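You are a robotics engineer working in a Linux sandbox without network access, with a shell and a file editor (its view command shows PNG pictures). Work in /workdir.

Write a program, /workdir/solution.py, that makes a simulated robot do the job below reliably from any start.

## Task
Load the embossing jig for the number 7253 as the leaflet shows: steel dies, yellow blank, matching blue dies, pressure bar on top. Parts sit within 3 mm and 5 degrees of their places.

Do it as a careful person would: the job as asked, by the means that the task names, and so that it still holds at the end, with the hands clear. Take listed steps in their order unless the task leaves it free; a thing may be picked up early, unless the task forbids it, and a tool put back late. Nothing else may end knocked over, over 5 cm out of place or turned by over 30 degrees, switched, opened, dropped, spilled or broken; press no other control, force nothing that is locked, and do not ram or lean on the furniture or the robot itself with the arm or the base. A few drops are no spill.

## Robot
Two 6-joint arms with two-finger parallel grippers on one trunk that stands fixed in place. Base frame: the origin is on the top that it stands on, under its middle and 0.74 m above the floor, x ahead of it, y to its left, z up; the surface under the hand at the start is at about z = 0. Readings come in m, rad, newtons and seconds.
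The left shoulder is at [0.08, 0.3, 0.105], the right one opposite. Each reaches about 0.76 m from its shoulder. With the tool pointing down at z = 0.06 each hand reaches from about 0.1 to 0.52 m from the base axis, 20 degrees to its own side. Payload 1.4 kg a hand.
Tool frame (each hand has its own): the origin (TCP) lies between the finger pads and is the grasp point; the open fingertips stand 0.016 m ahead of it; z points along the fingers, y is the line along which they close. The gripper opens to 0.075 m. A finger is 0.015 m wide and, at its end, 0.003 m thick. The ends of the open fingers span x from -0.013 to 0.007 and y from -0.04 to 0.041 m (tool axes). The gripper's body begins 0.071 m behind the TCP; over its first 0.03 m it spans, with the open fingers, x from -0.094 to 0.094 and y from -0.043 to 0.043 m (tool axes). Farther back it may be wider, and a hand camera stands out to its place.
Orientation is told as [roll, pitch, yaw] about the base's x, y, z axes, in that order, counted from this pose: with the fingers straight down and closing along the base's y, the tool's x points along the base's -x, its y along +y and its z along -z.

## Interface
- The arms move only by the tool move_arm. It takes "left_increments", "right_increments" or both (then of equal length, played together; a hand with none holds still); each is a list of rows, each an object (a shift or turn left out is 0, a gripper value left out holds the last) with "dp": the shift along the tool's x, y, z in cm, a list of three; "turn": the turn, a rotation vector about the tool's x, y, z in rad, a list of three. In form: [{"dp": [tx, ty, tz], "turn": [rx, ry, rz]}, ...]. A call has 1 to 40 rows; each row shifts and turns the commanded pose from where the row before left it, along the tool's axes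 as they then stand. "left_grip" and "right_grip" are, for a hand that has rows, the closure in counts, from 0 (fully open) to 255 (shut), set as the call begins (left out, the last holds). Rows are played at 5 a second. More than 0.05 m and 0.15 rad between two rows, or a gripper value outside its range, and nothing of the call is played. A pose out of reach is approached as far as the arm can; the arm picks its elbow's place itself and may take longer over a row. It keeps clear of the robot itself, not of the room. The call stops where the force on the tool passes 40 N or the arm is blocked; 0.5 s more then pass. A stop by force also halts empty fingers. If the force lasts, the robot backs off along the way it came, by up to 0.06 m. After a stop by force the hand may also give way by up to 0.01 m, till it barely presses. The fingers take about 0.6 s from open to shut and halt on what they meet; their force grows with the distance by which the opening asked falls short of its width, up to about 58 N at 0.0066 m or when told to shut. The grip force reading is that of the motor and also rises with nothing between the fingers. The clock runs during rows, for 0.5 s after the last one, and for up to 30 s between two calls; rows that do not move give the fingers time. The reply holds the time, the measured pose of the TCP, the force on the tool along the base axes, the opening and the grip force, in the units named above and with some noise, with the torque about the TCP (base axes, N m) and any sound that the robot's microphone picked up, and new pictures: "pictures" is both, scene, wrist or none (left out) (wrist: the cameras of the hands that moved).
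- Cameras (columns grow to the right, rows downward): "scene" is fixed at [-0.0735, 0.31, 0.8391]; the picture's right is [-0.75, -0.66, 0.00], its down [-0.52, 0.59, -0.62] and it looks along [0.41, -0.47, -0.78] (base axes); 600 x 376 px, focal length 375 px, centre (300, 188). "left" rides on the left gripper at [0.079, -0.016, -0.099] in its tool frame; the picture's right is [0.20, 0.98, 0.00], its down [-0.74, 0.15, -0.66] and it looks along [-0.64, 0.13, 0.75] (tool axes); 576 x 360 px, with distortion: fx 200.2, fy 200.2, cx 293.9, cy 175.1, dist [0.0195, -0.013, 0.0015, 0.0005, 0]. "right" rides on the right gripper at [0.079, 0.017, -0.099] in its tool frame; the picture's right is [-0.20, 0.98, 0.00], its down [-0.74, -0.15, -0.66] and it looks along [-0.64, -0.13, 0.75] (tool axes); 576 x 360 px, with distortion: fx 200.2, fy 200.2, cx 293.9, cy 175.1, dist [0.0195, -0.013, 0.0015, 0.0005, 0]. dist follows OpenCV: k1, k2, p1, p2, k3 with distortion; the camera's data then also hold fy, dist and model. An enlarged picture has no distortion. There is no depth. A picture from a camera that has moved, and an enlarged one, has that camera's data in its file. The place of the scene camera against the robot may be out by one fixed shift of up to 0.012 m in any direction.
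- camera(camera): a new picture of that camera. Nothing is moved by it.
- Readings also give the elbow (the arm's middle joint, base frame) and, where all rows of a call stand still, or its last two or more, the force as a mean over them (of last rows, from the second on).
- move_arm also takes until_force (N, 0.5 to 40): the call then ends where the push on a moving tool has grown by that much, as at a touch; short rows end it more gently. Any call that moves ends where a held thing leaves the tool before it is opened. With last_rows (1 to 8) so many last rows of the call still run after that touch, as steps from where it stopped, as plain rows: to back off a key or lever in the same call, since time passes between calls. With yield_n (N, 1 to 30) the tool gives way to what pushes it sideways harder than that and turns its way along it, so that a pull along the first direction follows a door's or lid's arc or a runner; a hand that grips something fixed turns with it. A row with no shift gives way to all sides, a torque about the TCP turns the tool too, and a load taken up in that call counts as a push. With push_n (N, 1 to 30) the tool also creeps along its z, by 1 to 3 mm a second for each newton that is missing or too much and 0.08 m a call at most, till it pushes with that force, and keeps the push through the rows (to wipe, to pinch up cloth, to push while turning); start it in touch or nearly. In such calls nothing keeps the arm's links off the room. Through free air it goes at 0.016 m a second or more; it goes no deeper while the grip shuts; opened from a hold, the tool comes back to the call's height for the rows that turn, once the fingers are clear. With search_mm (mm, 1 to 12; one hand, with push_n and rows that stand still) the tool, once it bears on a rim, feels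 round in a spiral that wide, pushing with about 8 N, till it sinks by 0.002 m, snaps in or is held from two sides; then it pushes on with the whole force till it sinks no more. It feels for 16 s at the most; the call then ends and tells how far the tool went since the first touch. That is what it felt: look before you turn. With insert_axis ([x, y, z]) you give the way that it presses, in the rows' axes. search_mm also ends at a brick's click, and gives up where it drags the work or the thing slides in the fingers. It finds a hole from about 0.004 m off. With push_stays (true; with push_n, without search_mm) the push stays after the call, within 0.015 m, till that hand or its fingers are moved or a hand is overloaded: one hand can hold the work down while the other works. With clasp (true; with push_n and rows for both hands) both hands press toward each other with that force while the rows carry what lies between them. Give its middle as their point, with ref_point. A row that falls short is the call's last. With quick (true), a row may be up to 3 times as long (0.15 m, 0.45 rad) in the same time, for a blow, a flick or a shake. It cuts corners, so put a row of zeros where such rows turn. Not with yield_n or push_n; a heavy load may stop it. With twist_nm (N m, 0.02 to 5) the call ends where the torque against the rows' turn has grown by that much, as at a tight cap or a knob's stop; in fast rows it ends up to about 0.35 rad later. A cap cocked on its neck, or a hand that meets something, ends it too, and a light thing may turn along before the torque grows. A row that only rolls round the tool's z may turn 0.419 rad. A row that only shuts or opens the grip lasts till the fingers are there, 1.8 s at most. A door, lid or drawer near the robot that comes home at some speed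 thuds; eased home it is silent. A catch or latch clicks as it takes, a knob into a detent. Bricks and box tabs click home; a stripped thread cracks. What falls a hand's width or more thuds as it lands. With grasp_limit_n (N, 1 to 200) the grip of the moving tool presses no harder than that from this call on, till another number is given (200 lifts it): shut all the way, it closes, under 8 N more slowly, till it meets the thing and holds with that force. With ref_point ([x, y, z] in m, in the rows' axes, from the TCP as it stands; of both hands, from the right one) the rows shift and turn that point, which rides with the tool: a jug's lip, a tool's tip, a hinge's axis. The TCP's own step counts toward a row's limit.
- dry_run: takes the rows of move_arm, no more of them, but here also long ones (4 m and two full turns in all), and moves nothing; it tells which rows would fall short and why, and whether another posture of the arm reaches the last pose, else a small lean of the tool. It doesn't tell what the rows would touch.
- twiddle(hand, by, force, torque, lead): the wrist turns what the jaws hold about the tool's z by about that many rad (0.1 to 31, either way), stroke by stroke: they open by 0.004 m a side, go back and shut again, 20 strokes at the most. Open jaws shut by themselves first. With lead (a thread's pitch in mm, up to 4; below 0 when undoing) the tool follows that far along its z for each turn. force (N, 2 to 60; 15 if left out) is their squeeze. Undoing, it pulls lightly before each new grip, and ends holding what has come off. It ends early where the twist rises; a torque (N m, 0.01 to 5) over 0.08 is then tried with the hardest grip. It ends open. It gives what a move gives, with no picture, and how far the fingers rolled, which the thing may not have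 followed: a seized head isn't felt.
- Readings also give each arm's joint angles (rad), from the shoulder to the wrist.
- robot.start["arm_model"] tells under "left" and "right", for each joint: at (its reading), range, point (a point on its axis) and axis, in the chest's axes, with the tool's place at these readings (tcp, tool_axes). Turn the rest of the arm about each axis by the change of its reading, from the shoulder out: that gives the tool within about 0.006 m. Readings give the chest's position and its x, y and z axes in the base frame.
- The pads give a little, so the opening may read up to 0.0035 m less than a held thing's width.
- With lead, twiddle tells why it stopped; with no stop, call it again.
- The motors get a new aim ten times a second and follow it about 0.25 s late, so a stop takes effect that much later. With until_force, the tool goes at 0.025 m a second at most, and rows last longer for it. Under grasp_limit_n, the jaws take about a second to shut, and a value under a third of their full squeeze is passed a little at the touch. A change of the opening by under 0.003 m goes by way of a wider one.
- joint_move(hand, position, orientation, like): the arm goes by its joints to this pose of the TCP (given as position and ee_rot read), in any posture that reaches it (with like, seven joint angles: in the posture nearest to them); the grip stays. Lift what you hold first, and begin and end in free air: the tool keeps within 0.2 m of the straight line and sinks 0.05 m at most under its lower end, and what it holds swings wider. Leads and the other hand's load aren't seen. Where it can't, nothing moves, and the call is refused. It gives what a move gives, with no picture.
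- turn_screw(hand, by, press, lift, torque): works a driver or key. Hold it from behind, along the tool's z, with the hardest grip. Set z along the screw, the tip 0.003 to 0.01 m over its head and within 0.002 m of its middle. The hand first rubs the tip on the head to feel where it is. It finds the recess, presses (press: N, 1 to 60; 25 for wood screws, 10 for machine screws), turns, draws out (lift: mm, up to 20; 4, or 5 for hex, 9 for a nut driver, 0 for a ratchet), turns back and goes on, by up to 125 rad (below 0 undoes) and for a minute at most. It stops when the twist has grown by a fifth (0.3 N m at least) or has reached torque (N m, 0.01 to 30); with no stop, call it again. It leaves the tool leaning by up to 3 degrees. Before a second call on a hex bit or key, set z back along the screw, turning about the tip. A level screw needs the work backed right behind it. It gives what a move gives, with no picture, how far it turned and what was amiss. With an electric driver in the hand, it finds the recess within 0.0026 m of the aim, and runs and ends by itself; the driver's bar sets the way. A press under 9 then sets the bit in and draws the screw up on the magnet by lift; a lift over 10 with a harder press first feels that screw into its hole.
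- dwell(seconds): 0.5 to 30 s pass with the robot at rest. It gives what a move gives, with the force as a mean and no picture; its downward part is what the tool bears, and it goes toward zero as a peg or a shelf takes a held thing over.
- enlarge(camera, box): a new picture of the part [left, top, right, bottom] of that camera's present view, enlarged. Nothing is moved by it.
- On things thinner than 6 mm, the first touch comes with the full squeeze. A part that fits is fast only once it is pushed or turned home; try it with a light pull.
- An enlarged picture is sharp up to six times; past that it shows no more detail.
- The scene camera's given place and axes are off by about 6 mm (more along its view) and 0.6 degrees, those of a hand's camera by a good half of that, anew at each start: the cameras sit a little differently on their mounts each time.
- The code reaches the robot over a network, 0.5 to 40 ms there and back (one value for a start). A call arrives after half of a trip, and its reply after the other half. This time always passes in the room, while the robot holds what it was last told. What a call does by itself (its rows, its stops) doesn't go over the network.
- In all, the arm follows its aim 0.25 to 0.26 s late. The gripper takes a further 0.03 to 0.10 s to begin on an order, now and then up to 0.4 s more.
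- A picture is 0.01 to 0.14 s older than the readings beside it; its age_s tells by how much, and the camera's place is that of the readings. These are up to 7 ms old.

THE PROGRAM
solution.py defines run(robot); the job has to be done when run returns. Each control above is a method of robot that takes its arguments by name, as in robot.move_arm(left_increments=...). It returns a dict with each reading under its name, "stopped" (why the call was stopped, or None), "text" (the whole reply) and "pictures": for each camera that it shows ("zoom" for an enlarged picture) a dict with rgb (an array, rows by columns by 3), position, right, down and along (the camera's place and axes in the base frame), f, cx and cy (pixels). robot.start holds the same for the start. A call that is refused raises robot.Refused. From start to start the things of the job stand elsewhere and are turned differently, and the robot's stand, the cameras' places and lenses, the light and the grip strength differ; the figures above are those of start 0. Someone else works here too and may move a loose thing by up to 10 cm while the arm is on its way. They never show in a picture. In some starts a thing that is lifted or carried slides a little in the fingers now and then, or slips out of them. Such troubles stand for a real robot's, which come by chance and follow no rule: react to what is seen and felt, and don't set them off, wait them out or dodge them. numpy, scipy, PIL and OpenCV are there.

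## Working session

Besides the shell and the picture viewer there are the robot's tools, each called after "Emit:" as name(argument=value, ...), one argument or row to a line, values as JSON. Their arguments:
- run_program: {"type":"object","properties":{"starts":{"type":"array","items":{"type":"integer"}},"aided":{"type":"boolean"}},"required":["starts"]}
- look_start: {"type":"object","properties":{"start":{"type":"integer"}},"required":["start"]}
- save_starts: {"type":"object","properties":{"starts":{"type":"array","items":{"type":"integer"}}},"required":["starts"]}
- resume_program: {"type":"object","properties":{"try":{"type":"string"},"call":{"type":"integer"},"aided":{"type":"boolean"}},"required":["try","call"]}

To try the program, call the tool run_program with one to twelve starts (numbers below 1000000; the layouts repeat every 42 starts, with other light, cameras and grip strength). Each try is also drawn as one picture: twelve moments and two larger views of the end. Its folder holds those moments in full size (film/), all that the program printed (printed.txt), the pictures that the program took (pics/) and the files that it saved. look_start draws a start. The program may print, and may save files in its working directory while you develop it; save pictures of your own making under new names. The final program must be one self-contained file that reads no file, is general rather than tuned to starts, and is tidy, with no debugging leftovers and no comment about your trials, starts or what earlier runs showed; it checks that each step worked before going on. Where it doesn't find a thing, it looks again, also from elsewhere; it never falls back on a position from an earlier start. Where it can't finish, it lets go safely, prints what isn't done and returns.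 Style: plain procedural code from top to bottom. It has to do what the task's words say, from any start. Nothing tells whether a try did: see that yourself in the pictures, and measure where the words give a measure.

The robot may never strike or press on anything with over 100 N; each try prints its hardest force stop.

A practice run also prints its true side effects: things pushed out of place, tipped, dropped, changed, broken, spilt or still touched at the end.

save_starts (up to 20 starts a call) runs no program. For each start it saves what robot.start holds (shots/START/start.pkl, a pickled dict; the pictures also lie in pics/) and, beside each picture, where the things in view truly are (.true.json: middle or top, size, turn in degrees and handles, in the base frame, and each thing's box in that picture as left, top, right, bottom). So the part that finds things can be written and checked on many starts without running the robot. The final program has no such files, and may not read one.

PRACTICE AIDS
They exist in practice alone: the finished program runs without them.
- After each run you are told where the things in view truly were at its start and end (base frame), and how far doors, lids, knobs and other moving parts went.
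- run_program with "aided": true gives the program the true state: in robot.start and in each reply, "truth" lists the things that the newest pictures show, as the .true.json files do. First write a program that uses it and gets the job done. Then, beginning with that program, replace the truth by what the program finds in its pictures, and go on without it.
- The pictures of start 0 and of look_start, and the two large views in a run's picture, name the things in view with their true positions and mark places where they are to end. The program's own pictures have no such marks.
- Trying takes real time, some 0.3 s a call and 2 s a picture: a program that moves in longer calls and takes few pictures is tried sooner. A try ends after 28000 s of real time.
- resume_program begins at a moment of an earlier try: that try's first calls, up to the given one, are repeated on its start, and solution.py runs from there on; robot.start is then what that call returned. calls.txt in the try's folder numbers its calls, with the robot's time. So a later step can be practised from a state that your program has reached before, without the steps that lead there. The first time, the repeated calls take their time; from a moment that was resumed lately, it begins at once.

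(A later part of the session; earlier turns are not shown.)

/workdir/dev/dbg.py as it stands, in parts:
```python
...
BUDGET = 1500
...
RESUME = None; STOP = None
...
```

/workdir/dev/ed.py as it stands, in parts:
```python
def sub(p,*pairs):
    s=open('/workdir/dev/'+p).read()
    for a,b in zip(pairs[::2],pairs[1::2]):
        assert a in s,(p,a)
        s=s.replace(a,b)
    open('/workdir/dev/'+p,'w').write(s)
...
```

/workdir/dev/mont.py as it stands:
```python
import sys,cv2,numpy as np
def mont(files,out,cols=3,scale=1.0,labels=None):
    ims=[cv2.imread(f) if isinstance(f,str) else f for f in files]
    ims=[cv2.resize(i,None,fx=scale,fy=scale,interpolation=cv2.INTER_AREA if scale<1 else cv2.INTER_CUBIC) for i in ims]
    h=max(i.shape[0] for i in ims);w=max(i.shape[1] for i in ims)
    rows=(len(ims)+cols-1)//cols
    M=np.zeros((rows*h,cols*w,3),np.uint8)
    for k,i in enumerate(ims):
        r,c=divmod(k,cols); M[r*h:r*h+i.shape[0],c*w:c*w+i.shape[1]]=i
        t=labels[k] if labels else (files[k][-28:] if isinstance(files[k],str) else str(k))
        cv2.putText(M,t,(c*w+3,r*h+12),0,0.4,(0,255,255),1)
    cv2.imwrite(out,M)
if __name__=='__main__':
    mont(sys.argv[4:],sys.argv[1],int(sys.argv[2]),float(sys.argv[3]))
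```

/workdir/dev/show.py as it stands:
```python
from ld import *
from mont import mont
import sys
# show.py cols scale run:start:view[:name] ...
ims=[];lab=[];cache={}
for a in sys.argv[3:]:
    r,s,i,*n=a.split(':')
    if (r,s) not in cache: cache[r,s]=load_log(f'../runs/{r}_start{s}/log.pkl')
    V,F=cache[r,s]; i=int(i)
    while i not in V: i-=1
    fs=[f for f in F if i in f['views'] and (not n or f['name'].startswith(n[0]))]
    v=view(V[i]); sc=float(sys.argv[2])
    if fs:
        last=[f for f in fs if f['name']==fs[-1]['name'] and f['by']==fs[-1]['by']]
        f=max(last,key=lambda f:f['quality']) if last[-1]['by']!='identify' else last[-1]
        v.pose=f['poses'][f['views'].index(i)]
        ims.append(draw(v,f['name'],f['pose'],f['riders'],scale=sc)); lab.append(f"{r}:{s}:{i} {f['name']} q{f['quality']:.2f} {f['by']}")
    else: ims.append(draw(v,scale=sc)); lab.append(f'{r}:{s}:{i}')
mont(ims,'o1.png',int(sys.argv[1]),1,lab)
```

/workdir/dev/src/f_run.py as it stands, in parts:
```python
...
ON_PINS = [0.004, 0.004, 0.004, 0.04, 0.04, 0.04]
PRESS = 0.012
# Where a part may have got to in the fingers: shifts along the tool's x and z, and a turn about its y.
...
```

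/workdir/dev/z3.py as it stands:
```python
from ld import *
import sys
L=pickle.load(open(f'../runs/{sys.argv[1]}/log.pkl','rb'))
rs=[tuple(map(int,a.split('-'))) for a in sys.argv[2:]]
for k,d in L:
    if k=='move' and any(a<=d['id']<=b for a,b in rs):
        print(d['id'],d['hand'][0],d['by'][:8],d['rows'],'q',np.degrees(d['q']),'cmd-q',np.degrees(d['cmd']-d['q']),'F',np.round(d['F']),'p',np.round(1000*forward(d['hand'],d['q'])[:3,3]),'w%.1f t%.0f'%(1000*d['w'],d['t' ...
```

```bash
cd /workdir/dev; cat src/b_vision.py
```

```text
# ---------------------------------------------------------------- pictures

def picture_pose(picture):
    u, _, vt = np.linalg.svd(np.array([picture['right'], picture['down'], picture['along']], float).T)
    return pose(u @ vt, picture['position'])


def make_view(picture, camera_pose, cast):
    """A picture with its camera and a map for each colour; the table sets the white balance, kept in cast."""
    rgb = picture['rgb'].astype(np.float32)
    log = np.log(cv2.GaussianBlur(rgb, (0, 0), 0.7) + 6)
    u, v, light = log[..., 0] - log[..., 1], log[..., 2] - log[..., 1], log.mean(2)
    wood = (u > 0.15) & (u < 0.6) & (v < -0.15) & (v > -0.65) & (log[..., 1] > 3.6)
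    if wood.mean() > 0.3:
        cast[:] = np.clip([np.median(u[wood]) - 0.33, np.median(v[wood]) + 0.38], -0.1, 0.1)
    u, v = u - cast[0], v - cast[1]
    light = light - (np.median(light[wood]) if wood.mean() > 0.08 else np.log(100))
    neutral = ramp(np.maximum(abs(u - 0.02), abs(v + 0.03)), 0.22, 0.13)
    maps = {'green': ramp(-u - v, 0.1, 0.24) * ramp(u, 0.14, 0.02) * ramp(v, -0.7, -0.55),
            'yellow': ramp(v, -0.6, -0.85) * ramp(u, 0.5, 0.38) * ramp(light, -0.35, -0.1),
            'red': ramp(u + 0.85 * v, 0.18, 0.4) * ramp(u, 0.3, 0.45),
            'blue': ramp(v - u, 0.25, 0.55),
            'grey': neutral * ramp(light, 0.5, 0.25),
            'white': neutral * ramp(light, 0.15, 0.45),
            'table': ramp(u, 0.14, 0.22) * ramp(v, -0.14, -0.24) * ramp(v, -0.8, -0.65) * ramp(u + 0.85 * v, 0.3, 0.18)}
    return SimpleNamespace(rgb=rgb, maps={name: m.astype(np.float32) for name, m in maps.items()}, pose=camera_pose,
                           f=picture['f'], centre=np.array([picture['cx'], picture['cy']]),
                           clear=np.ones(rgb.shape[:2], np.float32))


def project(view, points):
    local = (np.asarray(points) - view.pose[:3, 3]) @ view.pose[:3, :3]
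    return view.f * local[..., :2] / np.maximum(local[..., 2:], 1e-3) + view.centre


def sample(image, pixels):
    at = np.clip(pixels - 0.5, -1e4, 1e4).astype(np.float32)
    return cv2.remap(image, at[..., 0], at[..., 1], cv2.INTER_LINEAR)


def cover(view, points):
    """Marks what a convex body hides in the picture."""
    local = (points - view.pose[:3, 3]) @ view.pose[:3, :3]
    pixels = np.clip(project(view, points[local[:, 2] > 0.005]), -2e4, 2e4).astype(np.int32)
    if len(pixels) > 2:
        cv2.fillConvexPoly(view.clear, cv2.convexHull(pixels), 0)


def cover_hand(view, tool, opening):
    """Marks what the fingers and the gripper's body hide. A finger's front edge stands back from its pad."""
    sections = [(0.0165, -0.009, 0.0075, 0.0045, 0), (-0.005, -0.016, 0.010, 0.008, 0),
                (-0.052, -0.04, 0.015, 0.026, 0.003), (-0.078, -0.09, 0.015, 0.026, 0.0035)]
    for side, pair in product((-1, 1), zip(sections, sections[1:])):
        cover(view, apply(tool, [(x, side * (opening / 2 + y), z) for z, back, front, thick, recess in pair
                                 for x, y in ((back, 0), (back, thick), (front, recess), (front, thick))]))
    cover(view, apply(tool, list(product((-0.09, 0.02), (-0.05, 0.05), (-0.073, -0.16)))))


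# ---------------------------------------------------------------- edge models and their fit

def trace(polygon, z, step, trim=0.0):
    """Points along an anticlockwise polygon, with their outward normals."""
    points, normals = [], []
    for a, b in zip(polygon, np.roll(polygon, -1, 0)):
        length, along = np.linalg.norm(b - a) - 2 * trim, unit(b - a)
        count = max(1, round(length / step))
        for s in trim + (np.arange(count) + 0.5) / count * length:
            points.append([*(a + along * s), z])
            normals.append([along[1], -along[0], 0])
    return np.array(points), np.array(normals)


def rectangle(width, length):
    return np.array([(-1, -1), (1, -1), (1, 1), (-1, 1)]) * [width / 2, length / 2]


@lru_cache(None)
def outlines(name, face):
    """The edges of the face that is up, in the frame of that stance, and the markings on the thing's own top."""
    kind = kind_of(name)
    (width, length, tall), height = stance(name, face)[1], SIZE[kind][2]
    lines = {'top': trace(rectangle(width, length), tall, 0.002 if kind in DIES else 0.003, min(0.004, width / 4))}
    if kind == 'jig':
        lines['stripe'] = trace(rectangle(0.2, 0.006) + [0, -0.045], height, 0.003, 0.001)
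    if kind in HOLES:
        ring = np.array([[np.cos(a), np.sin(a), 0] for a in np.arange(20) * np.pi / 10])
        lines['holes'] = (np.vstack([[0, y, height] + radius * ring for y, radius in HOLES[kind]]),
                          np.vstack([-ring, -ring]))
    if kind == 'steel':
        lines['digit'] = trace(DIGITS[name[-1]], height + RELIEF, 0.0015)
    if kind == 'blue':
        points, normals = trace(DIGITS[name[-1]], height, 0.0015, 0.0002)
        lines['digit'] = (points + 0.00095 * normals, -normals)
    return lines


def flat_edge(points, normals, colour, rule):
    return points, np.cross([0, 0, 1], normals), normals, colour, rule


def body_edges(name, face, eye):
    """The outline of a thing's body, and the creases within it, for an eye in the frame of its stance."""
    colour, rounding = COLOUR[kind_of(name)], 0.0012 if name == 'jig' else 0.0
    points, normals = outlines(name, face)['top']
    ahead, tangents = ((eye - points) * normals).sum(1), np.cross([0, 0, 1], normals)
    near, rim = ahead > 0, points - rounding * (normals + [0, 0, 1])
    rim[near, 2] = 0.6 * rounding
    out = unit(np.cross(tangents, rim - eye))
    out *= np.sign((out * (normals + np.outer(np.where(near, -1, 1), [0, 0, 1]))).sum(1))[:, None]
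    rim += rounding * out
    apart = ahead * points[:, 2] > 0.002 * np.linalg.norm(eye - points, axis=1)
    found = [(rim[part], tangents[part], out[part], colour, rule) for part, rule in ((~near, 'rim'), (near, 'foot'))]
    found.append(flat_edge((points - 0.3 * rounding * (normals + [0, 0, 1]))[apart], normals[apart], colour, 'crease'))
    width, length, tall = stance(name, face)[1]
    for corner in rectangle(width, length) if abs(face) < 3 else []:
        if np.prod((eye[:2] - corner) * corner) < 0:
            upright = np.array([[*corner, z] for z in np.arange(0.003, tall - 0.002, 0.001)])
            out = unit(np.cross([0, 0, 1], upright - eye))
            found.append((upright, 0 * out + [0, 0, 1], out * np.sign(out[0, :2] @ np.sign(corner)), colour, 'foot'))
    return found


def facing(name, eye):
    """1 if an eye in a thing's frame has a fair view of its top, -1 if of its underside, else 0."""
    slope = unit(eye - middle_of(name)[:3, 3])[2]
    return int(np.sign(slope)) * (abs(slope) > 0.3)


def edges(name, frame, eye, pinned):
    """What a thing shows to an eye, in its frame: (points, tangents, normals away from the colour, colour, rule)."""
    kind, face, eye = kind_of(name), face_up(frame), apply(inverse(frame), eye)
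    lines, foot, side = outlines(name, face), stance(name, face)[0], facing(name, eye)
    found = [(apply(foot, points), tangents @ foot[:3, :3].T, normals @ foot[:3, :3].T, colour, rule)
             for points, tangents, normals, colour, rule in body_edges(name, face, apply(inverse(foot), eye))]
    if kind == 'jig':
        found.append(flat_edge(*lines['stripe'], 'yellow', 'rim'))
    for cut in ['holes'] * (kind in HOLES and not pinned) + ['digit'] * (kind == 'blue') if side else []:
        found.append(flat_edge(lines[cut][0] * [1, 1, side > 0], lines[cut][1], COLOUR[kind], 'hole'))
    if kind == 'steel' and face == 3:
        points, normals = lines['digit']
        far = ((eye - points) * normals).sum(1) < 0.1 * eye[2]
        found.append(flat_edge(points[far], normals[far], 'white', 'rim'))
    return found


def hidden(points, eye, name, frame):
    """Which points a part at this frame hides from the eye."""
    box = corners(name, 0.0015)
    start, end = apply(inverse(frame), points), apply(inverse(frame), eye)
    times = (np.array([box.min(0), box.max(0) + [0, 0, 0.001]])[:, None] - start) / (end - start + 1e-9)
    return np.maximum(times.min(0).max(1), 0) < np.minimum(times.max(0).min(1), 1)


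def seek(view, pixels, normals, colour, rule, reach):
    """How far along its normal each edge lies in the picture, and how sure that is."""
    steps = np.arange(-np.ceil(reach) - 4, np.ceil(reach) + 4.01, 0.5)
    at = pixels[:, None] + normals[:, None] * steps[None, :, None]
    rgb, member = sample(view.rgb, at), sample(view.maps[colour], at)
    inner, outer, light = member[:, 3:-13], member[:, 13:-3], rgb.mean(2) + 8
    slope, drop = np.linalg.norm(rgb[:, 9:-7] - rgb[:, 7:-9], axis=2), np.log(light[:, 4:-12] / light[:, 12:-4])
    if rule == 'hole':
        likely = np.maximum(inner, ramp(drop, 0.5, 1) * 0.6) * ramp(drop, 0.05, 0.3)
    elif rule == 'crease':
        likely = inner * ramp(abs(drop), 0.03, 0.2)
    elif (colour, rule) == ('grey', 'foot'):
        likely = ramp(-drop, 0.05, 0.3) * (1 - outer)
    else:
        likely = inner * (1 - outer)
    if reach < 3.5 and rule in ('rim', 'foot'):
        likely = np.maximum(likely, 0.4)
    steps, contrast = steps[8:-8], slope / (light[:, 8:-8] + 20)
    peak = np.zeros(slope.shape, bool)
    peak[:, 1:-1] = (slope[:, 1:-1] >= slope[:, :-2]) & (slope[:, 1:-1] > slope[:, 2:]) & (contrast[:, 1:-1] > 0.03)
    score = peak * likely * np.sqrt(np.minimum(contrast, 0.5)) * np.exp(-0.7 * (steps / reach) ** 2)
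    row, best = np.arange(len(score)), np.clip(score.argmax(1), 2, len(steps) - 3)
    hump = np.stack([slope[row, best + d] for d in range(-2, 3)], 1)
    hump = np.maximum(hump - 0.5 * hump[:, 2:3], 0) + 1e-9
    sure = (score[row, best] > 0) * likely[row, best] * ramp(contrast[row, best], 0.02, 0.12)
    return steps[best] + 0.5 * hump @ np.arange(-2, 3) / hump.sum(1), sure


def visible(view, points, screens):
    seen = sample(view.clear, project(view, points)[None])[0] > 0.99
    for name, frame in screens.items():
        if name != 'jig' and seen.any():
            seen &= ~hidden(points, view.pose[:3, 3], name, frame)
    return seen


def slopes_at(view, points, across, frame):
    """How far points of a thing move along these directions of the picture as it is shifted and turned."""
    local = (points - view.pose[:3, 3]) @ view.pose[:3, :3]
    shift = np.c_[across, -(across * local[:, :2]).sum(1) / local[:, 2]] * view.f / local[:, 2:] @ view.pose[:3, :3].T
    return np.c_[shift, np.cross(points - frame[:3, 3], shift)]


def pin_rows(view, frame, reach, screens):
    """Rows like those of the edges, for the bright tops of the jig's pins and posts."""
    eye, rows = apply(inverse(frame), view.pose[:3, 3]), [np.zeros((0, 9))]
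    for x, y, radius, tip, top in PINS:
        centre, slant = apply(frame, [[x, y, top]]), (eye[:2] - [x, y]) / (eye[2] - top)
        scale, step = view.f / np.linalg.norm(centre - view.pose[:3, 3]), radius / 6
        if np.linalg.norm(slant) > 1.8 or radius * scale < 2.5 or not visible(view, centre, screens)[0]:
            continue
        span, cell = min(max(reach / scale, 0.0015), 0.012), ground((0, 0), (12 * step,) * 2, step, 0)[..., :2]
        shaft = np.min([np.linalg.norm(cell - slant * depth, axis=2) for depth in np.arange(1, 8) * radius], 0) - radius
        cap = np.linalg.norm(cell, axis=2) - tip
        ring = (np.minimum(shaft, cap) > step) & (cap < 5 * step) & (cell @ unit(slant) < tip)
        grid = apply(frame, ground((x, y), (span + 12 * step,) * 2, step, top))
        match = cv2.matchTemplate(np.log(sample(view.rgb, project(view, grid)).min(2) + 20),
                                  np.float32((cap < 0) / (cap < 0).sum() - ring / ring.sum()), cv2.TM_CCORR)
        grid = grid[12:-12, 12:-12]
        score = match * np.exp(-0.3 * (np.linalg.norm(grid - centre, axis=2) / span) ** 2)
        peak = np.maximum(score - 0.9 * score.max(), 0) + 1e-9
        offset = project(view, np.tensordot(peak, grid, 2) / peak.sum()) - project(view, centre[0])
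        loose = max(1, 0.0012 * scale / reach)
        rows.append(np.c_[slopes_at(view, centre[[0, 0]], np.eye(2), frame) / loose / 2, offset / loose / 2,
                          [ramp(match.max(), 0.1, 0.35)] * 2, [20, 20]])
    return np.vstack(rows)


def edge_rows(view, name, frame, reach, riders, screens, pinned):
    """For each visible edge point: how a motion of the thing shifts it in the picture, its offset, its weight."""
    pieces = {name: frame, **{part: frame @ seat for part, seat in riders.items()}}
    rows = [pin_rows(view, frame, reach, {**pieces, **screens}) if name == 'jig' else np.zeros((0, 9))]
    for piece, where in pieces.items():
        others = {other: there for other, there in {**pieces, **screens}.items() if other != piece}
        for points, tangents, normals, colour, rule in edges(piece, where, view.pose[:3, 3], pinned or piece != name):
            seen = visible(view, apply(where, points), others) if len(points) else []
            if not any(seen):
                continue
            world, axes = apply(where, points[seen]), where[:3, :3].T
            pixels = project(view, world)
            along = unit(project(view, world + 1e-4 * tangents[seen] @ axes) - pixels)
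            across = np.c_[along[:, 1], -along[:, 0]]
            across *= np.sign(((project(view, world + 1e-4 * normals[seen] @ axes) - pixels) * across).sum(1))[:, None]
            rows.append(np.c_[slopes_at(view, world, across, frame), np.transpose(seek(view, pixels, across, colour, rule, reach)),
                              np.full(len(world), 0.5 if rule == 'foot' or (rule, piece) == ('crease', 'jig') else 1)])
    return np.vstack(rows)


def fit(views, name, guess, spread, doubt, riders={}, screens={}, pinned=False):
    """The pose near the guess at which a thing's edges lie on those in the pictures.

    spread is how far it may be shifted along and turned about the guess's axes, doubt how far its edges may be.
    riders are parts that sit on the thing (in its frame), screens are parts that may hide it. A pinned part
    has pins in its holes.
    """
    frame, axes = guess.copy(), np.kron(np.eye(2), guess[:3, :3])
    prior = axes @ np.diag(1 / np.square(spread)) @ axes.T
    scales = [view.f / np.linalg.norm(view.pose[:3, 3] - guess[:3, 3]) for view in views]
    for level in doubt * 0.65 ** np.arange(int(np.log(doubt * max(scales) / 2) / np.log(1 / 0.65)) + 3):
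        reaches = [np.clip(level * scale, 2, 40) for scale in scales]
        blocks = [edge_rows(view, name, frame, reach, riders, screens, pinned) for view, reach in zip(views, reaches)]
        rows, reach = np.vstack(blocks), np.repeat(reaches, [len(block) for block in blocks])
        if len(rows) < 30:
            return SimpleNamespace(pose=guess, quality=0.0)
        slopes, offsets, sure, worth = rows[:, :6], *rows[:, 6:].T
        done, step = np.r_[frame[:3, 3] - guess[:3, 3], turn_of(frame[:3, :3] @ guess[:3, :3].T)], np.zeros(6)
        for width in (0.6, 0.4, 0.3, 0.2, 0.2):
            weight = sure * worth / (1 + ((offsets - slopes @ step) / (width * reach)) ** 2) ** 2 * 4 / reach ** 2
            information = slopes.T @ (slopes * weight[:, None])
            step = np.linalg.solve(information + prior, slopes.T @ (weight * offsets) - prior @ done)
        frame = pose(rotation(step[3:]) @ frame[:3, :3], frame[:3, 3] + step[:3])
    good = (sure > 0.2) & (abs(offsets - slopes @ step) < 1)
    return SimpleNamespace(pose=frame, quality=np.average(good, weights=np.minimum(worth, 8)), count=good.sum(),
                           error=np.linalg.inv(information + np.eye(6)))


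# ---------------------------------------------------------------- finding things in a picture

def ground(centre, half, step, z):
    """A grid of points on a level plane; its rows run along y and its columns along x."""
    x, y = (c + np.arange(-round(h / step), round(h / step) + 1) * step for c, h in zip(centre, half))
    return np.dstack([*np.meshgrid(x, y), np.full((len(y), len(x)), z)])


def disc(diameter):
    return cv2.getStructuringElement(cv2.MORPH_ELLIPSE, (diameter | 1,) * 2)


def overhead(view, image, grid):
    """An image of the view as it lies on the grid, without what is hidden or seen too flat."""
    rays = grid - view.pose[:3, 3]
    steep = -rays[..., 2] > 0.3 * np.linalg.norm(rays, axis=2)
    return sample(image * view.clear, project(view, grid)) * steep


def long_guesses(view, name, z):
    """Poses of the patches that have the colour and the size of the jig, the blank or the bar."""
    grid = ground((0.4, 0), (0.6, 1.0), 0.002, z + SIZE[name][2] / 2)
    patch = (overhead(view, view.maps[COLOUR[name]], grid) > 0.5).astype(np.uint8)
    patch = cv2.morphologyEx(patch, cv2.MORPH_CLOSE, disc(9))
    guesses, (short, long) = [], sorted(SIZE[name][:2])
    for contour in cv2.findContours(patch, cv2.RETR_EXTERNAL, cv2.CHAIN_APPROX_SIMPLE)[0]:
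        (x, y), (a, b), angle = cv2.minAreaRect(grid[contour[:, 0, 1], contour[:, 0, 0], :2].astype(np.float32))
        if 0.8 < max(a, b) / long < 1.3 and 0.7 * short < min(a, b) < 1.25 * short + 0.025:
            yaw = np.radians(angle) + (0 if (a > b) == (name == 'jig') else np.pi / 2)
            guesses += [lying(x, y, z, yaw + flip) for flip in ((0, np.pi) if name == 'jig' else (0,))]
    return guesses


def turned_patch(polygon, degrees, step, half):
    """A picture, 2 * half + 1 pixels wide, of a polygon turned about its middle."""
    points = polygon @ rz(np.radians(degrees))[:2, :2].T / step + half
    return cv2.fillPoly(np.zeros((2 * half + 1,) * 2, np.float32), [np.round(points * 16).astype(np.int32)], 1.0, shift=4)


def die_spots(view, kind):
    """Places within the arms' reach where a patch of a die's size and colour lies on the bare table."""
    grid, maps = ground((0.42, 0), (0.42, 1.05), 0.003, 0.012), view.maps
    shade = np.minimum(maps['grey'] + maps['white'], 1) if kind == 'steel' else maps['blue']
    body, table, score = overhead(view, shade, grid), overhead(view, maps['table'], grid), 0
    for degrees in range(0, 180, 15):
        top, gap, wide = (turned_patch(rectangle(0.026 + more, 0.06 + more), degrees, 0.003, 20)
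                          for more in (0, 0.024, 0.04))
        around = cv2.filter2D(table, -1, (wide - gap) / (wide - gap).sum())
        score = np.maximum(score, cv2.filter2D(body, -1, top / top.sum()) * ramp(around, 0.5, 0.85))
    score *= np.min([np.linalg.norm(grid[..., :2] - base[:2], axis=2) for base in BASE.values()], 0) < 0.8
    score, spots = score * (score >= cv2.dilate(score, disc(13))), []
    while score.max() > 0.35 and len(spots) < 6:
        spots.append(grid.reshape(-1, 3)[score.argmax()] * [1, 1, 0])
        score *= np.linalg.norm(grid - spots[-1], axis=2) > 0.04
    return spots


def pattern_size(kind):
    """The size of a pixel of a thing's pattern, and how many of them lie on each side of its middle."""
    step = 0.001 if kind in DIES else 0.002
    return step, round(np.hypot(*SIZE[kind][:2]) / 2 / step) + 6


@lru_cache(None)
def pattern(name, face, degrees):
    """A picture of the face that is up: high on the body, low around it and on a die's digit."""
    kind = kind_of(name)
    (step, half), (width, length, _) = pattern_size(kind), stance(name, face)[1]
    top, mask = (turned_patch(rectangle(width + more, length + more), degrees, step, half) for more in (-step, 12 * step))
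    if (kind, face) in (('steel', 3), ('blue', 3), ('blue', -3)):
        digit = DIGITS[name[-1]] * [1, np.sign(face)]
        top -= turned_patch(digit, degrees, step, half) * (2 if kind == 'steel' else 1.5)
    top = cv2.GaussianBlur(top, (0, 0), 1.0)
    top = (top - top[mask > 0].mean()) * mask
    return top / np.linalg.norm(top)


def best_match(view, names, guess, reach, turns, others={}):
    """(score, name, pose) for the name, shift and turn (in degrees) of the guess that match the picture best.

    others are known parts of the same colour; they count for less.
    """
    kind, eye, face = kind_of(names[0]), view.pose[:3, 3], face_up(guess)
    (step, half), (foot, size) = pattern_size(kind), stance(names[0], face)
    grid = ground((0, 0), (reach + half * step,) * 2, step, size[2] + (kind == 'steel') * RELIEF / 2)
    world, grid = apply(guess @ foot, grid), grid[half:-half, half:-half, :2]
    body = overhead(view, view.maps[COLOUR[kind]], world)
    if kind == 'blue':
        blue = overhead(view, view.rgb[..., 2], world)
        top = np.percentile(blue[body > 0.5], 70) if (body > 0.5).any() else 255
        body = body * ramp(blue, 0.4 * top + 1, 0.9 * top + 2)
    else:
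        body = body - overhead(view, view.maps['white' if kind == 'steel' else 'table'], world)
    for other, frame in others.items():
        body[hidden(2 * world.reshape(-1, 3) - eye, eye, other, frame).reshape(body.shape)] *= 0.4
    ranked, near = [], 1 - 1.5 * np.linalg.norm(grid, axis=2)
    for name, degrees in product(names, turns):
        match = near * cv2.matchTemplate(body.astype(np.float32), pattern(name, face, degrees), cv2.TM_CCORR)
        ranked.append((match.max(), name, degrees, *grid.reshape(-1, 2)[match.argmax()]))
    score, name, degrees, x, y = max(ranked)
    return score, name, guess @ foot @ lying(x, y, 0, np.radians(degrees)) @ inverse(foot)


@lru_cache(None)
def marking(name):
    """A grid on a die's top and how light the die is there: a bright digit, or a dark digit and dark holes."""
    blue = kind_of(name) == 'blue'
    grid = ground((0, 0), (0.013, 0.031 if blue else 0.018), 0.0005, 0.014 if blue else 0.0155)
    shape = cv2.fillPoly(np.zeros(grid.shape[:2], np.float32),
                         [np.round((DIGITS[name[-1]] - grid[0, 0, :2]) * 2000).astype(np.int32)], 1.0)
    if blue:
        shape = -cv2.dilate(shape, disc(5))
        for y, radius in HOLES['blue']:
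            shape[np.linalg.norm(grid[..., :2] - [0, y], axis=2) < radius] = -1
    return grid, cv2.GaussianBlur(shape, (0, 0), 1.5)


def read_digit(view, kind, frame):
    """(agreement, name, pose) for the digit that a die shows, and the way round at which the die then lies."""
    readings = [(0.0, kind, frame)]
    for digit, turned in product(NUMBER, flips(kind, frame)):
        grid, shape = marking(f'{kind} {digit}')
        side = facing(kind, apply(inverse(turned), view.pose[:3, 3]))
        pixels = project(view, apply(turned, grid * [1, 1, side > 0]))
        seen = sample(view.clear, pixels) > 0.99
        if seen.mean() > 0.6 and (side > 0 or (side, kind) == (-1, 'blue')):
            channel = 2 if kind == 'blue' or face_up(turned) == 3 else 0
            light, shape = sample(view.rgb[..., channel], pixels)[seen], shape[seen]
            readings.append((unit(light - light.mean()) @ unit(shape - shape.mean()), f'{kind} {digit}', turned))
    return max(readings, key=lambda reading: reading[0])


def fingertip(view, point):
    """The direction, in the camera's axes, of a fingertip that shows against the table near this point."""
    size = int(0.016 * view.f / np.linalg.norm(point - view.pose[:3, 3]))
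    left, top = np.maximum(project(view, point) - size, 0).astype(int)
    window = np.s_[top:top + 2 * size, left:left + 2 * size]
    table, warmth = view.maps['table'][window] > 0.5, view.rgb[window][..., 0] - view.rgb[window][..., 2]
    if table.mean() < 0.4:
        return None
    cool = cv2.resize(warmth, None, fx=4, fy=4, interpolation=cv2.INTER_CUBIC) < 0.55 * np.median(warmth[table])
    labels = cv2.connectedComponents(cool.astype(np.uint8))[1]
    rows, columns = np.nonzero(labels == 1 + np.bincount(labels[-1], minlength=2)[1:].argmax())
    millimetre = size / 4
    widths = [np.sum(rows == rows.min(initial=10000) + int(depth * millimetre)) / millimetre for depth in (1, 4, 7)]
    if not (1.5 < widths[0] < 4 and 3 < widths[1] < 8 and 5 < widths[2] < 12):
        return None
    pixel = [left + (columns[rows < rows.min() + 1.3 * millimetre].mean() + 0.5) / 4, top + rows.min() / 4]
    return unit(np.r_[(pixel - view.centre) / view.f, 1])
```

```bash
cd /workdir; ls runs | tail -5; cat runs/023_start21/dbg.txt | cut -c1-220 | head -70
```

```text
021_start4
021_start5
021_start7
022_start20
023_start21
[119    0] === LOAD steel 7 call 119
[121    3] SLIDE steel 7 left z-axis [ 71.1  -9.8 -69.7] x [-13.6 -99.1  -0. ] shift [-138.6  -80.     0. ] at [739.  206.5   0. ] r[-0.  0.] y89.3
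[124   10]  sight [732.9 206.8  -0.7] r[0. 0.] y89.1 TRUE[739 216 z0 y90 t0] tool [ 3.5  3.8 74.1] q0.92
[127   12]  sight [732.3 206.6   0.5] r[0. 0.] y89.1 TRUE[739 216 z0 y90 t0] tool [ 2.5  9.2 45.4] q0.89
[130   14]  sight [732.3 206.7  -0.7] r[-0.  0.] y89.0 TRUE[739 216 z0 y90 t0] tool [ 1.   9.6 40.2] q0.89
[141   34]  NEAR left steel 7 none TRUE[733 213 z0 y90 t0] q0.20
[143   36] GRASP steel 7 left cost 19.1 span 32 z-axis [-21.8 -67.6 -70.4] at [726.7 206.   -0. ] r[0. 0.] y90.3
[145   41]  sight [727.8 207.8  -0.5] r[0. 0.] y89.7 TRUE[733 213 z0 y90 t0] tool [-1.6 26.5 69.5] q0.85
[151   45]  sight [727.4 207.7   1. ] r[0. 0.] y89.8 TRUE[733 213 z0 y90 t0] tool [ 3.5 25.1 34.7] q0.80
[155   48]  sight [726.4 207.2   1.1] r[0. 0.] y89.7 TRUE[733 213 z0 y90 t0] tool [ 3.5 24.1 20.9] q0.74
[157   49]  sight [726.6 206.6   1.2] r[0. 0.] y89.6 TRUE[733 213 z0 y90 t0] tool [ 3.6 24.5 20.8] q0.74
[159   50]  sight [726.4 205.8   0.2] r[0. 0.] y89.6 TRUE[733 213 z0 y90 t0] tool [ 3.6 24.6 20.8] q0.73
[161   53] !! The fingers have missed the steel 7.
[163   55] GRASP steel 7 left cost 19.1 span 32 z-axis [-21.8 -67.6 -70.4] at [726.4 205.8   0.2] r[0. 0.] y89.6
[165   57]  sight [744.2 202.8  -0.4] r[ 0. -0.] y46.0 TRUE[749 208 z0 y47 t0] tool [-26.6  36.9  65.6] q0.97
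[165   57] !! The steel 7 has been moved.
[167   59] SLIDE steel 7 left z-axis [ 77.6 -11.  -62.2] x [-14.1 -99.   -0. ] shift [-67.6 -18.1   0. ] at [744.2 202.8  -0.4] r[ 0. -0.] y46.0
[169   64]  sight [742.6 201.7  -0.5] r[ 0. -0.] y46.3 TRUE[749 208 z0 y47 t0] tool [-7.2 10.9 59.3] q0.95
[173   66]  sight [742.2 201.8  -0.9] r[ 0. -0.] y46.6 TRUE[749 208 z0 y47 t0] tool [-5.7  9.5 48.1] q0.84
[177   69]  sight [742.  200.2  -0.7] r[ 0. -0.] y46.1 TRUE[749 208 z0 y47 t0] tool [-5.3 10.9 31.7] q0.89
[184   80]  NEAR left steel 7 [734.1 199.    1.5] r[-0.2 -1. ] y47.5 tilt 1 TRUE[741 208 z0 y48 t0] q0.97
[185   81] GRASP steel 7 left cost 16.6 span 32 z-axis [ 32.4 -63.2 -70.4] at [734.1 199.    1.5] r[-0.2 -1. ] y47.5
[187   85]  sight [736.3 198.6  -1. ] r[0. 0.] y47.3 TRUE[741 208 z0 y48 t0] tool [-8.7 35.7 69. ] q0.85
[191   89]  sight [734.7 199.9   0.2] r[ 0. -0.] y46.9 TRUE[741 208 z0 y48 t0] tool [-7.8 29.5 28.9] q0.74
[195   91]  sight [736.9 201.5  -0.7] r[0. 0.] y49.7 TRUE[741 208 z0 y48 t0] tool [-4.4 25.7 20.5] q0.66
[197   93]  sight [737.1 200.6  -1.1] r[0. 0.] y49.9 TRUE[741 208 z0 y48 t0] tool [-4.4 26.8 20.4] q0.70
[199   94]  sight [738.1 200.   -1.1] r[0. 0.] y49.1 TRUE[741 208 z0 y48 t0] tool [-5.  27.9 20.5] q0.69
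[201   98] !! The left arm has not got to its goal.
[203  101]  held [-10.   -0.3  38.7] n [-67.   0. -74.] True w31.2
[206  110]  held [-12.3   0.1  41.5] n [-66.   0. -75.] True w31.2
[217  123]  aside
[218  124] GRASP steel 7 left cost 0.0 span 32 z-axis [   0.    0. -100.] at [409.1 123.8   0. ] r[-0.  0.] y149.6
[220  130]  sight [408.1 119.    0.8] r[-0.  0.] y148.5 TRUE[414 123 z0 y149 t0] tool [ 5.3 -9.2 63.8] q0.90
[227  135]  sight [407.1 117.5   0.2] r[-0.  0.] y148.4 TRUE[414 123 z0 y149 t0] tool [-1.  -3.4 37.3] q0.85
[232  139]  sight [406.8 117.6   0.4] r[-0.  0.] y148.3 TRUE[414 123 z0 y149 t0] tool [-0.4 -2.1 19.8] q0.84
[235  143]  held [-1.7  0.4 18.3] n [   1.    0. -100.] True w31.3
[238  151]  both z [62.2 61.5] rel [-19.9  10.9  45.8] r[ 0.8 -1.5] y-1.2 q 0.95 0.84 Fz 0 in [-1.3  0.1 17.4] TRUE[417 243 z66 y-153 t2]
[243  161]  both z [52.  52.4] rel [-1.  -2.7 36.2] r[-0.4  0.2] y0.3 q 0.90 0.81 Fz -2 in [-1.4  0.3 18. ] TRUE[393 246 z57 y-152 t1]
[249  171]  both z [39.6 39.1] rel [-0.1  0.2 23.4] r[0.5 0.5] y-0.1 q 0.88 0.98 Fz -2 in [-1.6  0.3 18.2] TRUE[393 243 z44 y-152 t0]
[255  182]  both z [16.8 16.6] rel [-0.1  0.1  0.7] r[0.3 0.3] y-0.1 q 0.92 0.93 Fz -2 in [-1.5  0.2 18.1] TRUE[394 244 z22 y-152 t0]
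[260  190] SEATED steel 7 [-0.1  0.1 -0.3] r[ 0.5 -0.1] y-0.2 q0.97 jig [320.9 205.    5.9] r[0.2 0.4] y-152.8 TRUE[327 209 z0 y-152 t0]
[260  190] end
```

```bash
cd /workdir/dev; python z3.py 023_start21 124-140 157-163 177-183 199-203; python show.py 3 1 023:21:130 023:21:159 023:21:165 023:21:177 023:21:199 023:21:203
```

```text
125 l lower 2 q [-2.7 61.7 43.4 30.8 -3.7 82.4] cmd-q [-0.1 -1.5  0.5 -0.9 -0.3  0.4] F [ 2.  1. -1.] p [722. 215.  50.] w0.1 t215
126 l lower 2 q [-2.6 60.3 47.9 25.2 -3.8 82.7] cmd-q [-0.2 -0.8  0.3 -0.4 -0.3  0.2] F [ 4. -1.  0.] p [726. 215.  49.] w0.1 t216
128 l lower 2 q [-2.8 60.3 49.  24.3 -3.7 82.8] cmd-q [-0.1  0.1  0.1 -0.2 -0.4 -0.1] F [1. 0. 1.] p [725. 213.  43.] w0.1 t217
129 l lower 2 q [-2.8 60.5 49.  24.  -3.7 82.7] cmd-q [-0.   0.4  0.9 -1.  -0.5 -0.4] F [ 1.  0. -0.] p [726. 213.  43.] w0.1 t218
131 l slide 9 q [-2.7 61.  52.1 19.1 -3.9 82.7] cmd-q [-0.   1.2  0.8 -0.3 -0.4 -0.4] F [-1.  0.  2.] p [728. 214.  28.] w0.1 t220
132 l slide 29 q [-14.4  34.3 103.8  -4.6   4.6  90.5] cmd-q [-0.2 -0.6  0.4  0.  -0.1  0.3] F [ 3. -1. -1.] p [588. 133.  13.] w0.1 t226
133 l lift 11 q [-14.4  28.2  99.2   6.1   4.5  90.4] cmd-q [-0.1 -0.8 -0.8  0.5 -0.   0.1] F [-0.  0. -2.] p [588. 133.  70.] w0.1 t229
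134 l slide 5 q [-14.4  28.   98.9   6.6   4.5  90.4] cmd-q [-0.1 -0.6 -0.6  0.  -0.   0.1] F [-0.  1. -2.] p [587. 133.  71.] w74.7 t231
158 l lower 2 q [ -7.1  63.4  40.3  30.7  -8.  -28.7] cmd-q [-0.   0.5 -0.7  0.2 -0.1 -0. ] F [-0.  0.  1.] p [708. 217.  27.] w61.3 t253
160 l pick 5 q [ -7.2  62.9  40.9  29.   -8.3 -28.8] cmd-q [ 0.1  1.  -1.3  2.   0.2  0. ] F [ 4. -2.  1.] p [713. 214.  33.] w0.0 t255
161 l pick 5 q [ -7.2  63.   40.5  30.3  -8.2 -28.7] cmd-q [ 0.1  0.8 -0.9  0.7  0.1 -0. ] F [-0.  1. -0.] p [710. 215.  30.] w61.1 t257
162 l lift 11 q [ -7.3  60.   33.5  40.5  -8.1 -28.8] cmd-q [ 0.  -0.1 -1.5  0.6 -0.1 -0. ] F [-1.  0. -0.] p [698. 216.  87.] w61.1 t260
178 l slide 8 q [-3.1 61.1 56.9  8.  -4.  82.9] cmd-q [-0.2  1.7  0.5  0.7  0.2  0.3] F [1. 1. 2.] p [740. 208.  27.] w0.0 t279
179 l slide 14 q [-5.5 47.2 85.9 -6.1 -1.9 84.7] cmd-q [-0.4 -0.4  0.9  0.6  0.3  0.2] F [ 3. -0.  1.] p [674. 191.  13.] w0.0 t282
180 l lift 11 q [-5.5 42.6 81.4  3.7 -1.7 84.8] cmd-q [-0.1 -0.6 -1.3  0.8  0.1  0.3] F [-0.  1. -1.] p [675. 192.  63.] w0.0 t285
181 l slide 5 q [-5.5 42.6 80.8  4.3 -1.8 84.7] cmd-q [-0.2 -0.7 -0.7  0.3  0.3  0.4] F [-0.  0. -0.] p [675. 192.  65.] w75.0 t287
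200 l pick 5 q [ -7.3  72.   23.4  38.7  -4.1 -25.2] cmd-q [-0.2  3.5 -3.4  2.5  0.5  0.4] F [-0. -0.  2.] p [722. 222.  27.] w31.7 t304
201 l lift 8 q [ -7.5  68.5  28.7  39.   -3.4 -25. ] cmd-q [-0.1  0.3 -2.8  2.8  0.3  0.2] F [-2.  0. -0.] p [710. 223.  29.] w31.2 t306
202 l lift 11 q [ -7.6  61.7  29.5  49.5  -3.1 -24.9] cmd-q [-0.  -1.7  1.7 -4.6 -0.1  0.1] F [ 1. -0. -1.] p [676. 227.  73.] w31.2 t309
```

View /workdir/dev/o1.png

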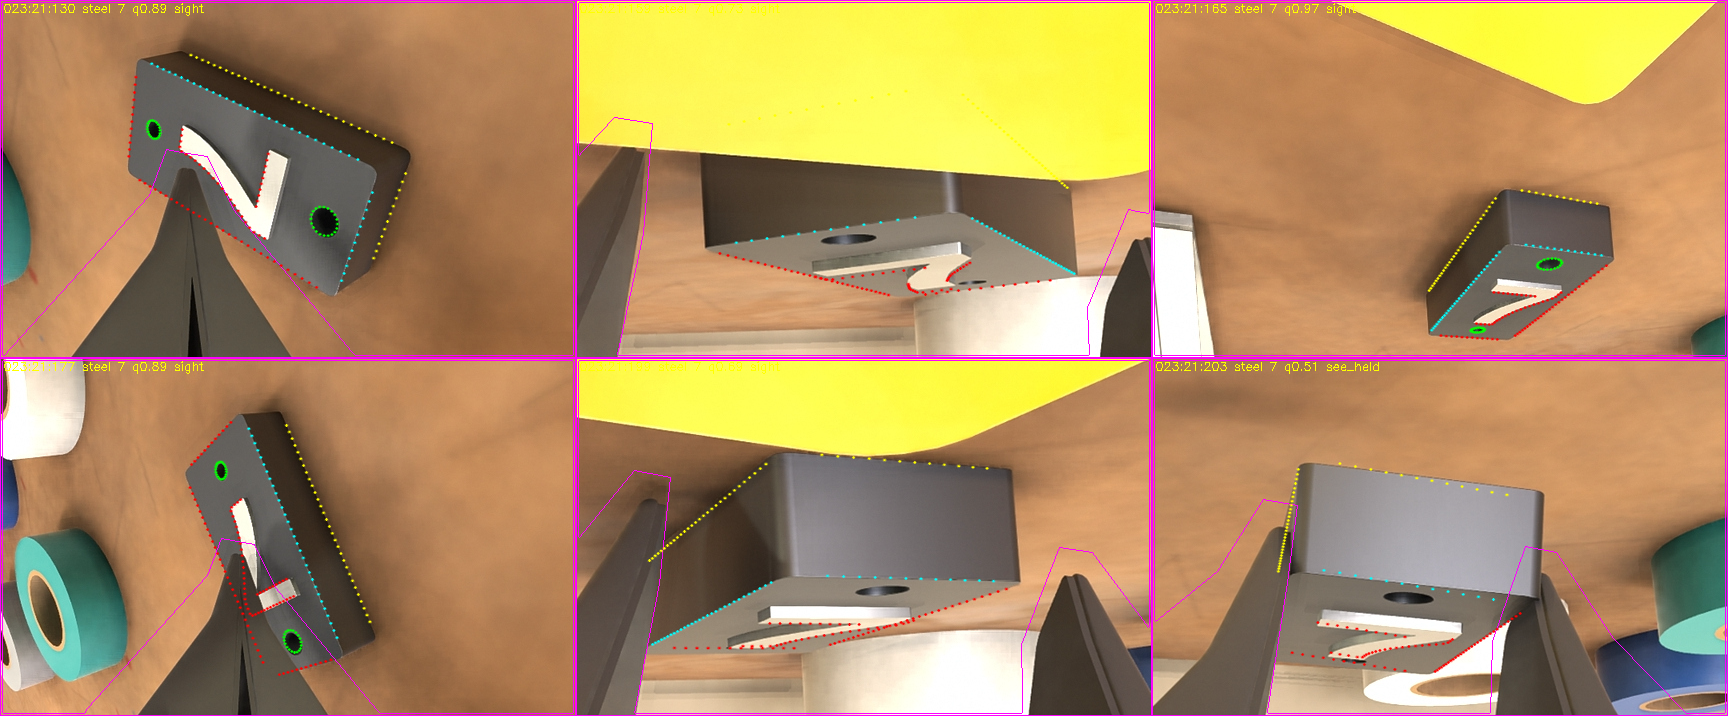

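```bash
cd /workdir; grep -h -A12 "GRASP" runs/02[01]*/dbg.txt runs/01[6-9]*/dbg.txt | grep -E "GRASP|!!" | awk '/GRASP/{c=0; for(i=1;i<=NF;i++) if($i=="cost") c=$(i+1); show=(c>4)} show{print}' | cut -c1-150 | head -60; cd dev; python - <<'E'
from ed import *
sub('src/f_run.py','PRESS = 0.012','PRESS = 0.04')
E
cat > opt2.py <<'E'
VERBOSE=1; STOP='steel 2'; BUDGET=26; RESUME='/workdir/dev/st_21.pkl'
E
./build.sh dbg.py opt2.py
```

```text
[666  989] GRASP bar left cost 7.4 span 18 z-axis [  0.   17.4 -98.5] at [350.1  46.2  46.9] r[0.3 4.6] y160.6
[669  996] !! The bar does not lie where it was seen.
[275  444] GRASP steel 3 left cost 6.2 span 68 z-axis [ 57.4   0.  -81.9] at [644.3 375.9   0. ] r[-0.  0.] y13.6
[105  194] GRASP steel 7 left cost 7.0 span 32 z-axis [  0.   0. 100.] at [473.3 362.9   1.1] r[ 1.2 -2.3] y135.9
[107  198] !! The steel 7 does not lie where it was seen.
[268  419] GRASP steel 3 left cost 5.4 span 32 z-axis [ -0.  -64.3 -76.6] at [688.7 308.2   0. ] r[-0. -0.] y75.5
[257  406] GRASP steel 3 left cost 6.2 span 68 z-axis [ 57.4   0.  -81.9] at [646.2 371.2   0. ] r[0. 0.] y13.4
[351  535] GRASP blank left cost 4.2 span 45 z-axis [-20.5 -17.4 -96.3] at [598.6 184.9  20.5] r[-0. -0.] y154.8
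[521  791] GRASP blank right cost 8.5 span 45 z-axis [  0.   34.2 -94. ] at [441.9  71.   -0.7] r[-0.6  0.6] y2.1
[541  814] !! The fingers have not got down beside the blank.
[637  902] GRASP blank right cost 7.4 span 45 z-axis [  0.   17.4 -98.5] at [443.4  70.4  -1.3] r[-0.  0.] y2.3
[659  923] !! The fingers have missed the blank.
[661  926] GRASP blank right cost 7.4 span 45 z-axis [  0.   17.4 -98.5] at [443.1  69.6  -0.3] r[-0.  0.] y2.4
[336  522] GRASP blue 7 right cost 4.2 span 32 z-axis [ -0.  -57.4 -81.9] at [ 545.8 -627.5    0. ] r[-0. -0.] y54.7
[532  838] GRASP blue 3 right cost 7.2 span 32 z-axis [ -0.  -17.4 -98.5] at [ 222.8 -411.     0. ] r[0. 0.] y-27.6
[236  381] GRASP steel 3 left cost 4.8 span 68 z-axis [ 46.9   0.  -88.3] at [637.1 379.9   0. ] r[-0.  0.] y13.7
[355  522] GRASP blank left cost 5.8 span 45 z-axis [-18.4 -46.9 -86.4] at [629.  173.9   1. ] r[-0.  0.] y150.9
[370  538] !! blank: the left arm has not got to its goal.
[371  540] !! blank: the left arm has not got to its goal.
[373  542] GRASP blank left cost 5.8 span 45 z-axis [-18.4 -46.9 -86.4] at [629.6 178.2  -0.8] r[-0.  0.] y151.4
[390  559] !! blank: the left arm has not got to its goal.
[391  561] !! blank: the left arm has not got to its goal.
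[393  563] GRASP blank left cost 5.8 span 45 z-axis [-18.4 -46.9 -86.4] at [630.1 177.5  -2.1] r[-0.  0.] y151.0
[408  578] !! blank: the left arm has not got to its goal.
[409  581] !! blank: the left arm has not got to its goal.
[411  583] GRASP blank left cost 5.8 span 45 z-axis [-18.4 -46.9 -86.4] at [635.6 176.2  -1.4] r[-0.  0.] y148.2
[426  598] !! blank: the left arm has not got to its goal.
[427  600] !! blank: the left arm has not got to its goal.
[429  602] GRASP blank left cost 5.8 span 45 z-axis [-18.4 -46.9 -86.4] at [639.1 174.7  -1.3] r[-0.  0.] y145.9
[457  631] !! blank: the fingers have not got down beside the blank.
```

Emit:
resume_program(
  try="021_start21",
  call=119,
  aided=true,
)

```text
start 21: the program ran to its end; ended at 246 s after 27 calls; force stops 0; side effects: none; picture: runs/024_start21/film.png
truly, at the start (base frame, m): embossing jig middle [0.327, 0.209, 0.036], turned -152.0 degrees; plate blank middle [0.578, 0.203, 0.019], turned -142.0 degrees; pressure bar middle [0.408, -0.01, 0.007], turned -163.0 degrees; steel die middle [0.739, 0.216, 0.008], turned 90.0 degrees; steel die middle [0.435, 0.403, 0.008], turned -164.0 degrees; steel die middle [0.536, 0.295, 0.008], turned 102.0 degrees; steel die middle [0.686, 0.456, 0.008], turned 116.0 degrees; nylon die middle [0.075, 0.049, 0.007], turned -124.0 degrees; nylon die middle [0.145, -0.211, 0.007], turned 83.0 degrees; nylon die middle [0.208, 0.04, 0.007], turned 33.0 degrees; nylon die middle [0.1, 0.139, 0.007], turned 59.0 degrees; reflective tape roll middle [0.255, -0.339, 0.013], turned 135.0 degrees; reflective tape roll middle [0.361, -0.375, 0.013], turned 135.0 degrees; reflective tape roll middle [0.449, -0.315, 0.013], turned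 135.0 degrees; reflective tape roll middle [0.269, -0.453, 0.013], turned 135.0 degrees; reflective tape roll middle [0.17, -0.41, 0.013], turned 135.0 degrees
truly, at the end (base frame, m): embossing jig middle [0.327, 0.209, 0.036], turned -152.0 degrees; plate blank middle [0.534, 0.176, 0.019], turned -143.0 degrees; pressure bar middle [0.408, -0.01, 0.007], turned -163.0 degrees; steel die middle [0.732, 0.213, 0.008], turned 89.0 degrees; steel die middle [0.435, 0.403, 0.008], turned -164.0 degrees; steel die middle [0.536, 0.295, 0.008], turned 102.0 degrees; steel die middle [0.686, 0.456, 0.008], turned 116.0 degrees; nylon die middle [0.075, 0.049, 0.007], turned -124.0 degrees; nylon die middle [0.145, -0.211, 0.007], turned 83.0 degrees; nylon die middle [0.1, 0.139, 0.007], turned 59.0 degrees; wooden batten middle [0.578, 0.203, 0.009], turned -142.0 degrees; reflective tape roll middle [0.877, 0.297, 0.013], turned 135.0 degrees; reflective tape roll middle [0.17, -0.41, 0.013], turned 135.0 degrees; reflective tape roll middle [0.912, 0.191, 0.013], turned 135.0 degrees; reflective tape roll middle [0.269, -0.453, 0.013], turned 135.0 degrees; reflective tape roll middle [0.255, -0.339, 0.013], turned 135.0 degrees
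```

```bash
cd /workdir/dev; cat ../runs/024_start21/dbg.txt | cut -c1-200; python z3.py 024_start21 124-140; ls ../runs/024_start21/film
```

```text
[119    0] === LOAD steel 7 call 119
[121    3] SLIDE steel 7 left z-axis [ 71.1  -9.8 -69.7] x [-13.6 -99.1  -0. ] shift [-138.6  -80.     0. ] at [739.  206.5   0. ] r[-0.  0.] y89.3
[124   10]  sight [733.  206.5  -0.7] r[-0.  0.] y89.2 TRUE[739 216 z0 y90 t0] tool [ 4.3  4.4 67.6] q0.93
[127   12]  sight [732.4 207.    0.3] r[-0.  0.] y89.1 TRUE[739 216 z0 y90 t0] tool [ 1.1  9.4 44.5] q0.91
[130   14]  sight [731.8 206.7  -0.4] r[-0.  0.] y89.0 TRUE[739 216 z0 y90 t0] tool [ 0.9 10.9 32.9] q0.87
[138   35]  NEAR left steel 7 [726.4 205.3   0.8] r[-0.  -1.1] y87.6 tilt 1 TRUE[732 213 z0 y89 t0] q0.99
[139   36] GRASP steel 7 left cost 17.1 span 32 z-axis [-28.2 -63.9 -71.5] at [726.4 205.3   0.8] r[-0.  -1.1] y87.6
[141   44]  sight [727.7 207.2  -0.7] r[0. 0.] y88.2 TRUE[732 213 z0 y89 t0] tool [ 0.1 29.3 67.8] q0.84
[146   48]  sight [728.  207.1  -0.2] r[0. 0.] y88.3 TRUE[732 213 z0 y89 t0] tool [ 4.  34.7 24.4] q0.76
[146   48] BUDGET
[146   48] end
125 l lower 2 q [-2.7 61.  44.9 29.1 -3.6 82.3] cmd-q [-0.1 -1.1  0.  -0.4 -0.4  0.4] F [4. 1. 0.] p [723. 215.  51.] w0.1 t215
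126 l lower 2 q [-2.7 60.7 47.1 25.9 -3.8 82.7] cmd-q [-0.1 -0.9  0.6 -0.8 -0.4  0.1] F [ 4. -1. -0.] p [726. 214.  48.] w0.1 t216
128 l lower 2 q [-2.7 60.6 48.6 24.4 -3.9 82.6] cmd-q [-0.1 -1.   0.7 -0.6 -0.4 -0.3] F [3. 0. 1.] p [725. 214.  43.] w0.1 t216
129 l lower 2 q [-2.7 60.6 50.1 23.2 -3.9 82.7] cmd-q [-0.   0.1  0.2 -0.5 -0.4 -0.4] F [ 1. -0. -0.] p [724. 213.  36.] w0.1 t217
131 l slide 15 q [-2.7 61.9 53.9 12.2 -4.3 82.7] cmd-q [-0.   2.2  1.1  2.3  0.1 -0.6] F [-0.  0.  3.] p [739. 212.  27.] w0.1 t221
132 l slide 32 q [-14.   36.7 104.4 -12.2   4.6  90.4] cmd-q [-0.6  0.4  0.9  2.8 -0.1  0.3] F [2. 0. 2.] p [604. 133.  11.] w0.1 t228
133 l lift 11 q [-13.8  29.7 100.1  -1.3   4.5  90.3] cmd-q [-0.3 -0.8 -0.7  0.3  0.   0. ] F [-1. -1. -1.] p [604. 134.  72.] w0.1 t231
134 l slide 5 q [-13.9  29.6  99.8  -1.    4.4  90.4] cmd-q [-0.2 -0.7 -0.4 -0.   0.1 -0. ] F [ 0. -1. -0.] p [604. 134.  74.] w74.7 t232
140 l travel 37 q [ -5.4  66.   24.6  44.3 -14.8 -27.7] cmd-q [ 0.   0.1  1.1 -0.5 -0.  -0.4] F [-0. -1.  1.] p [704. 216.  73.] w61.7 t242
00_200s.png
01_200s.png
02_213s.png
03_213s.png
04_213s.png
05_228s.png
06_228s.png
07_242s.png
08_242s.png
09_242s.png
10_246s.png
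11_246s.png
```

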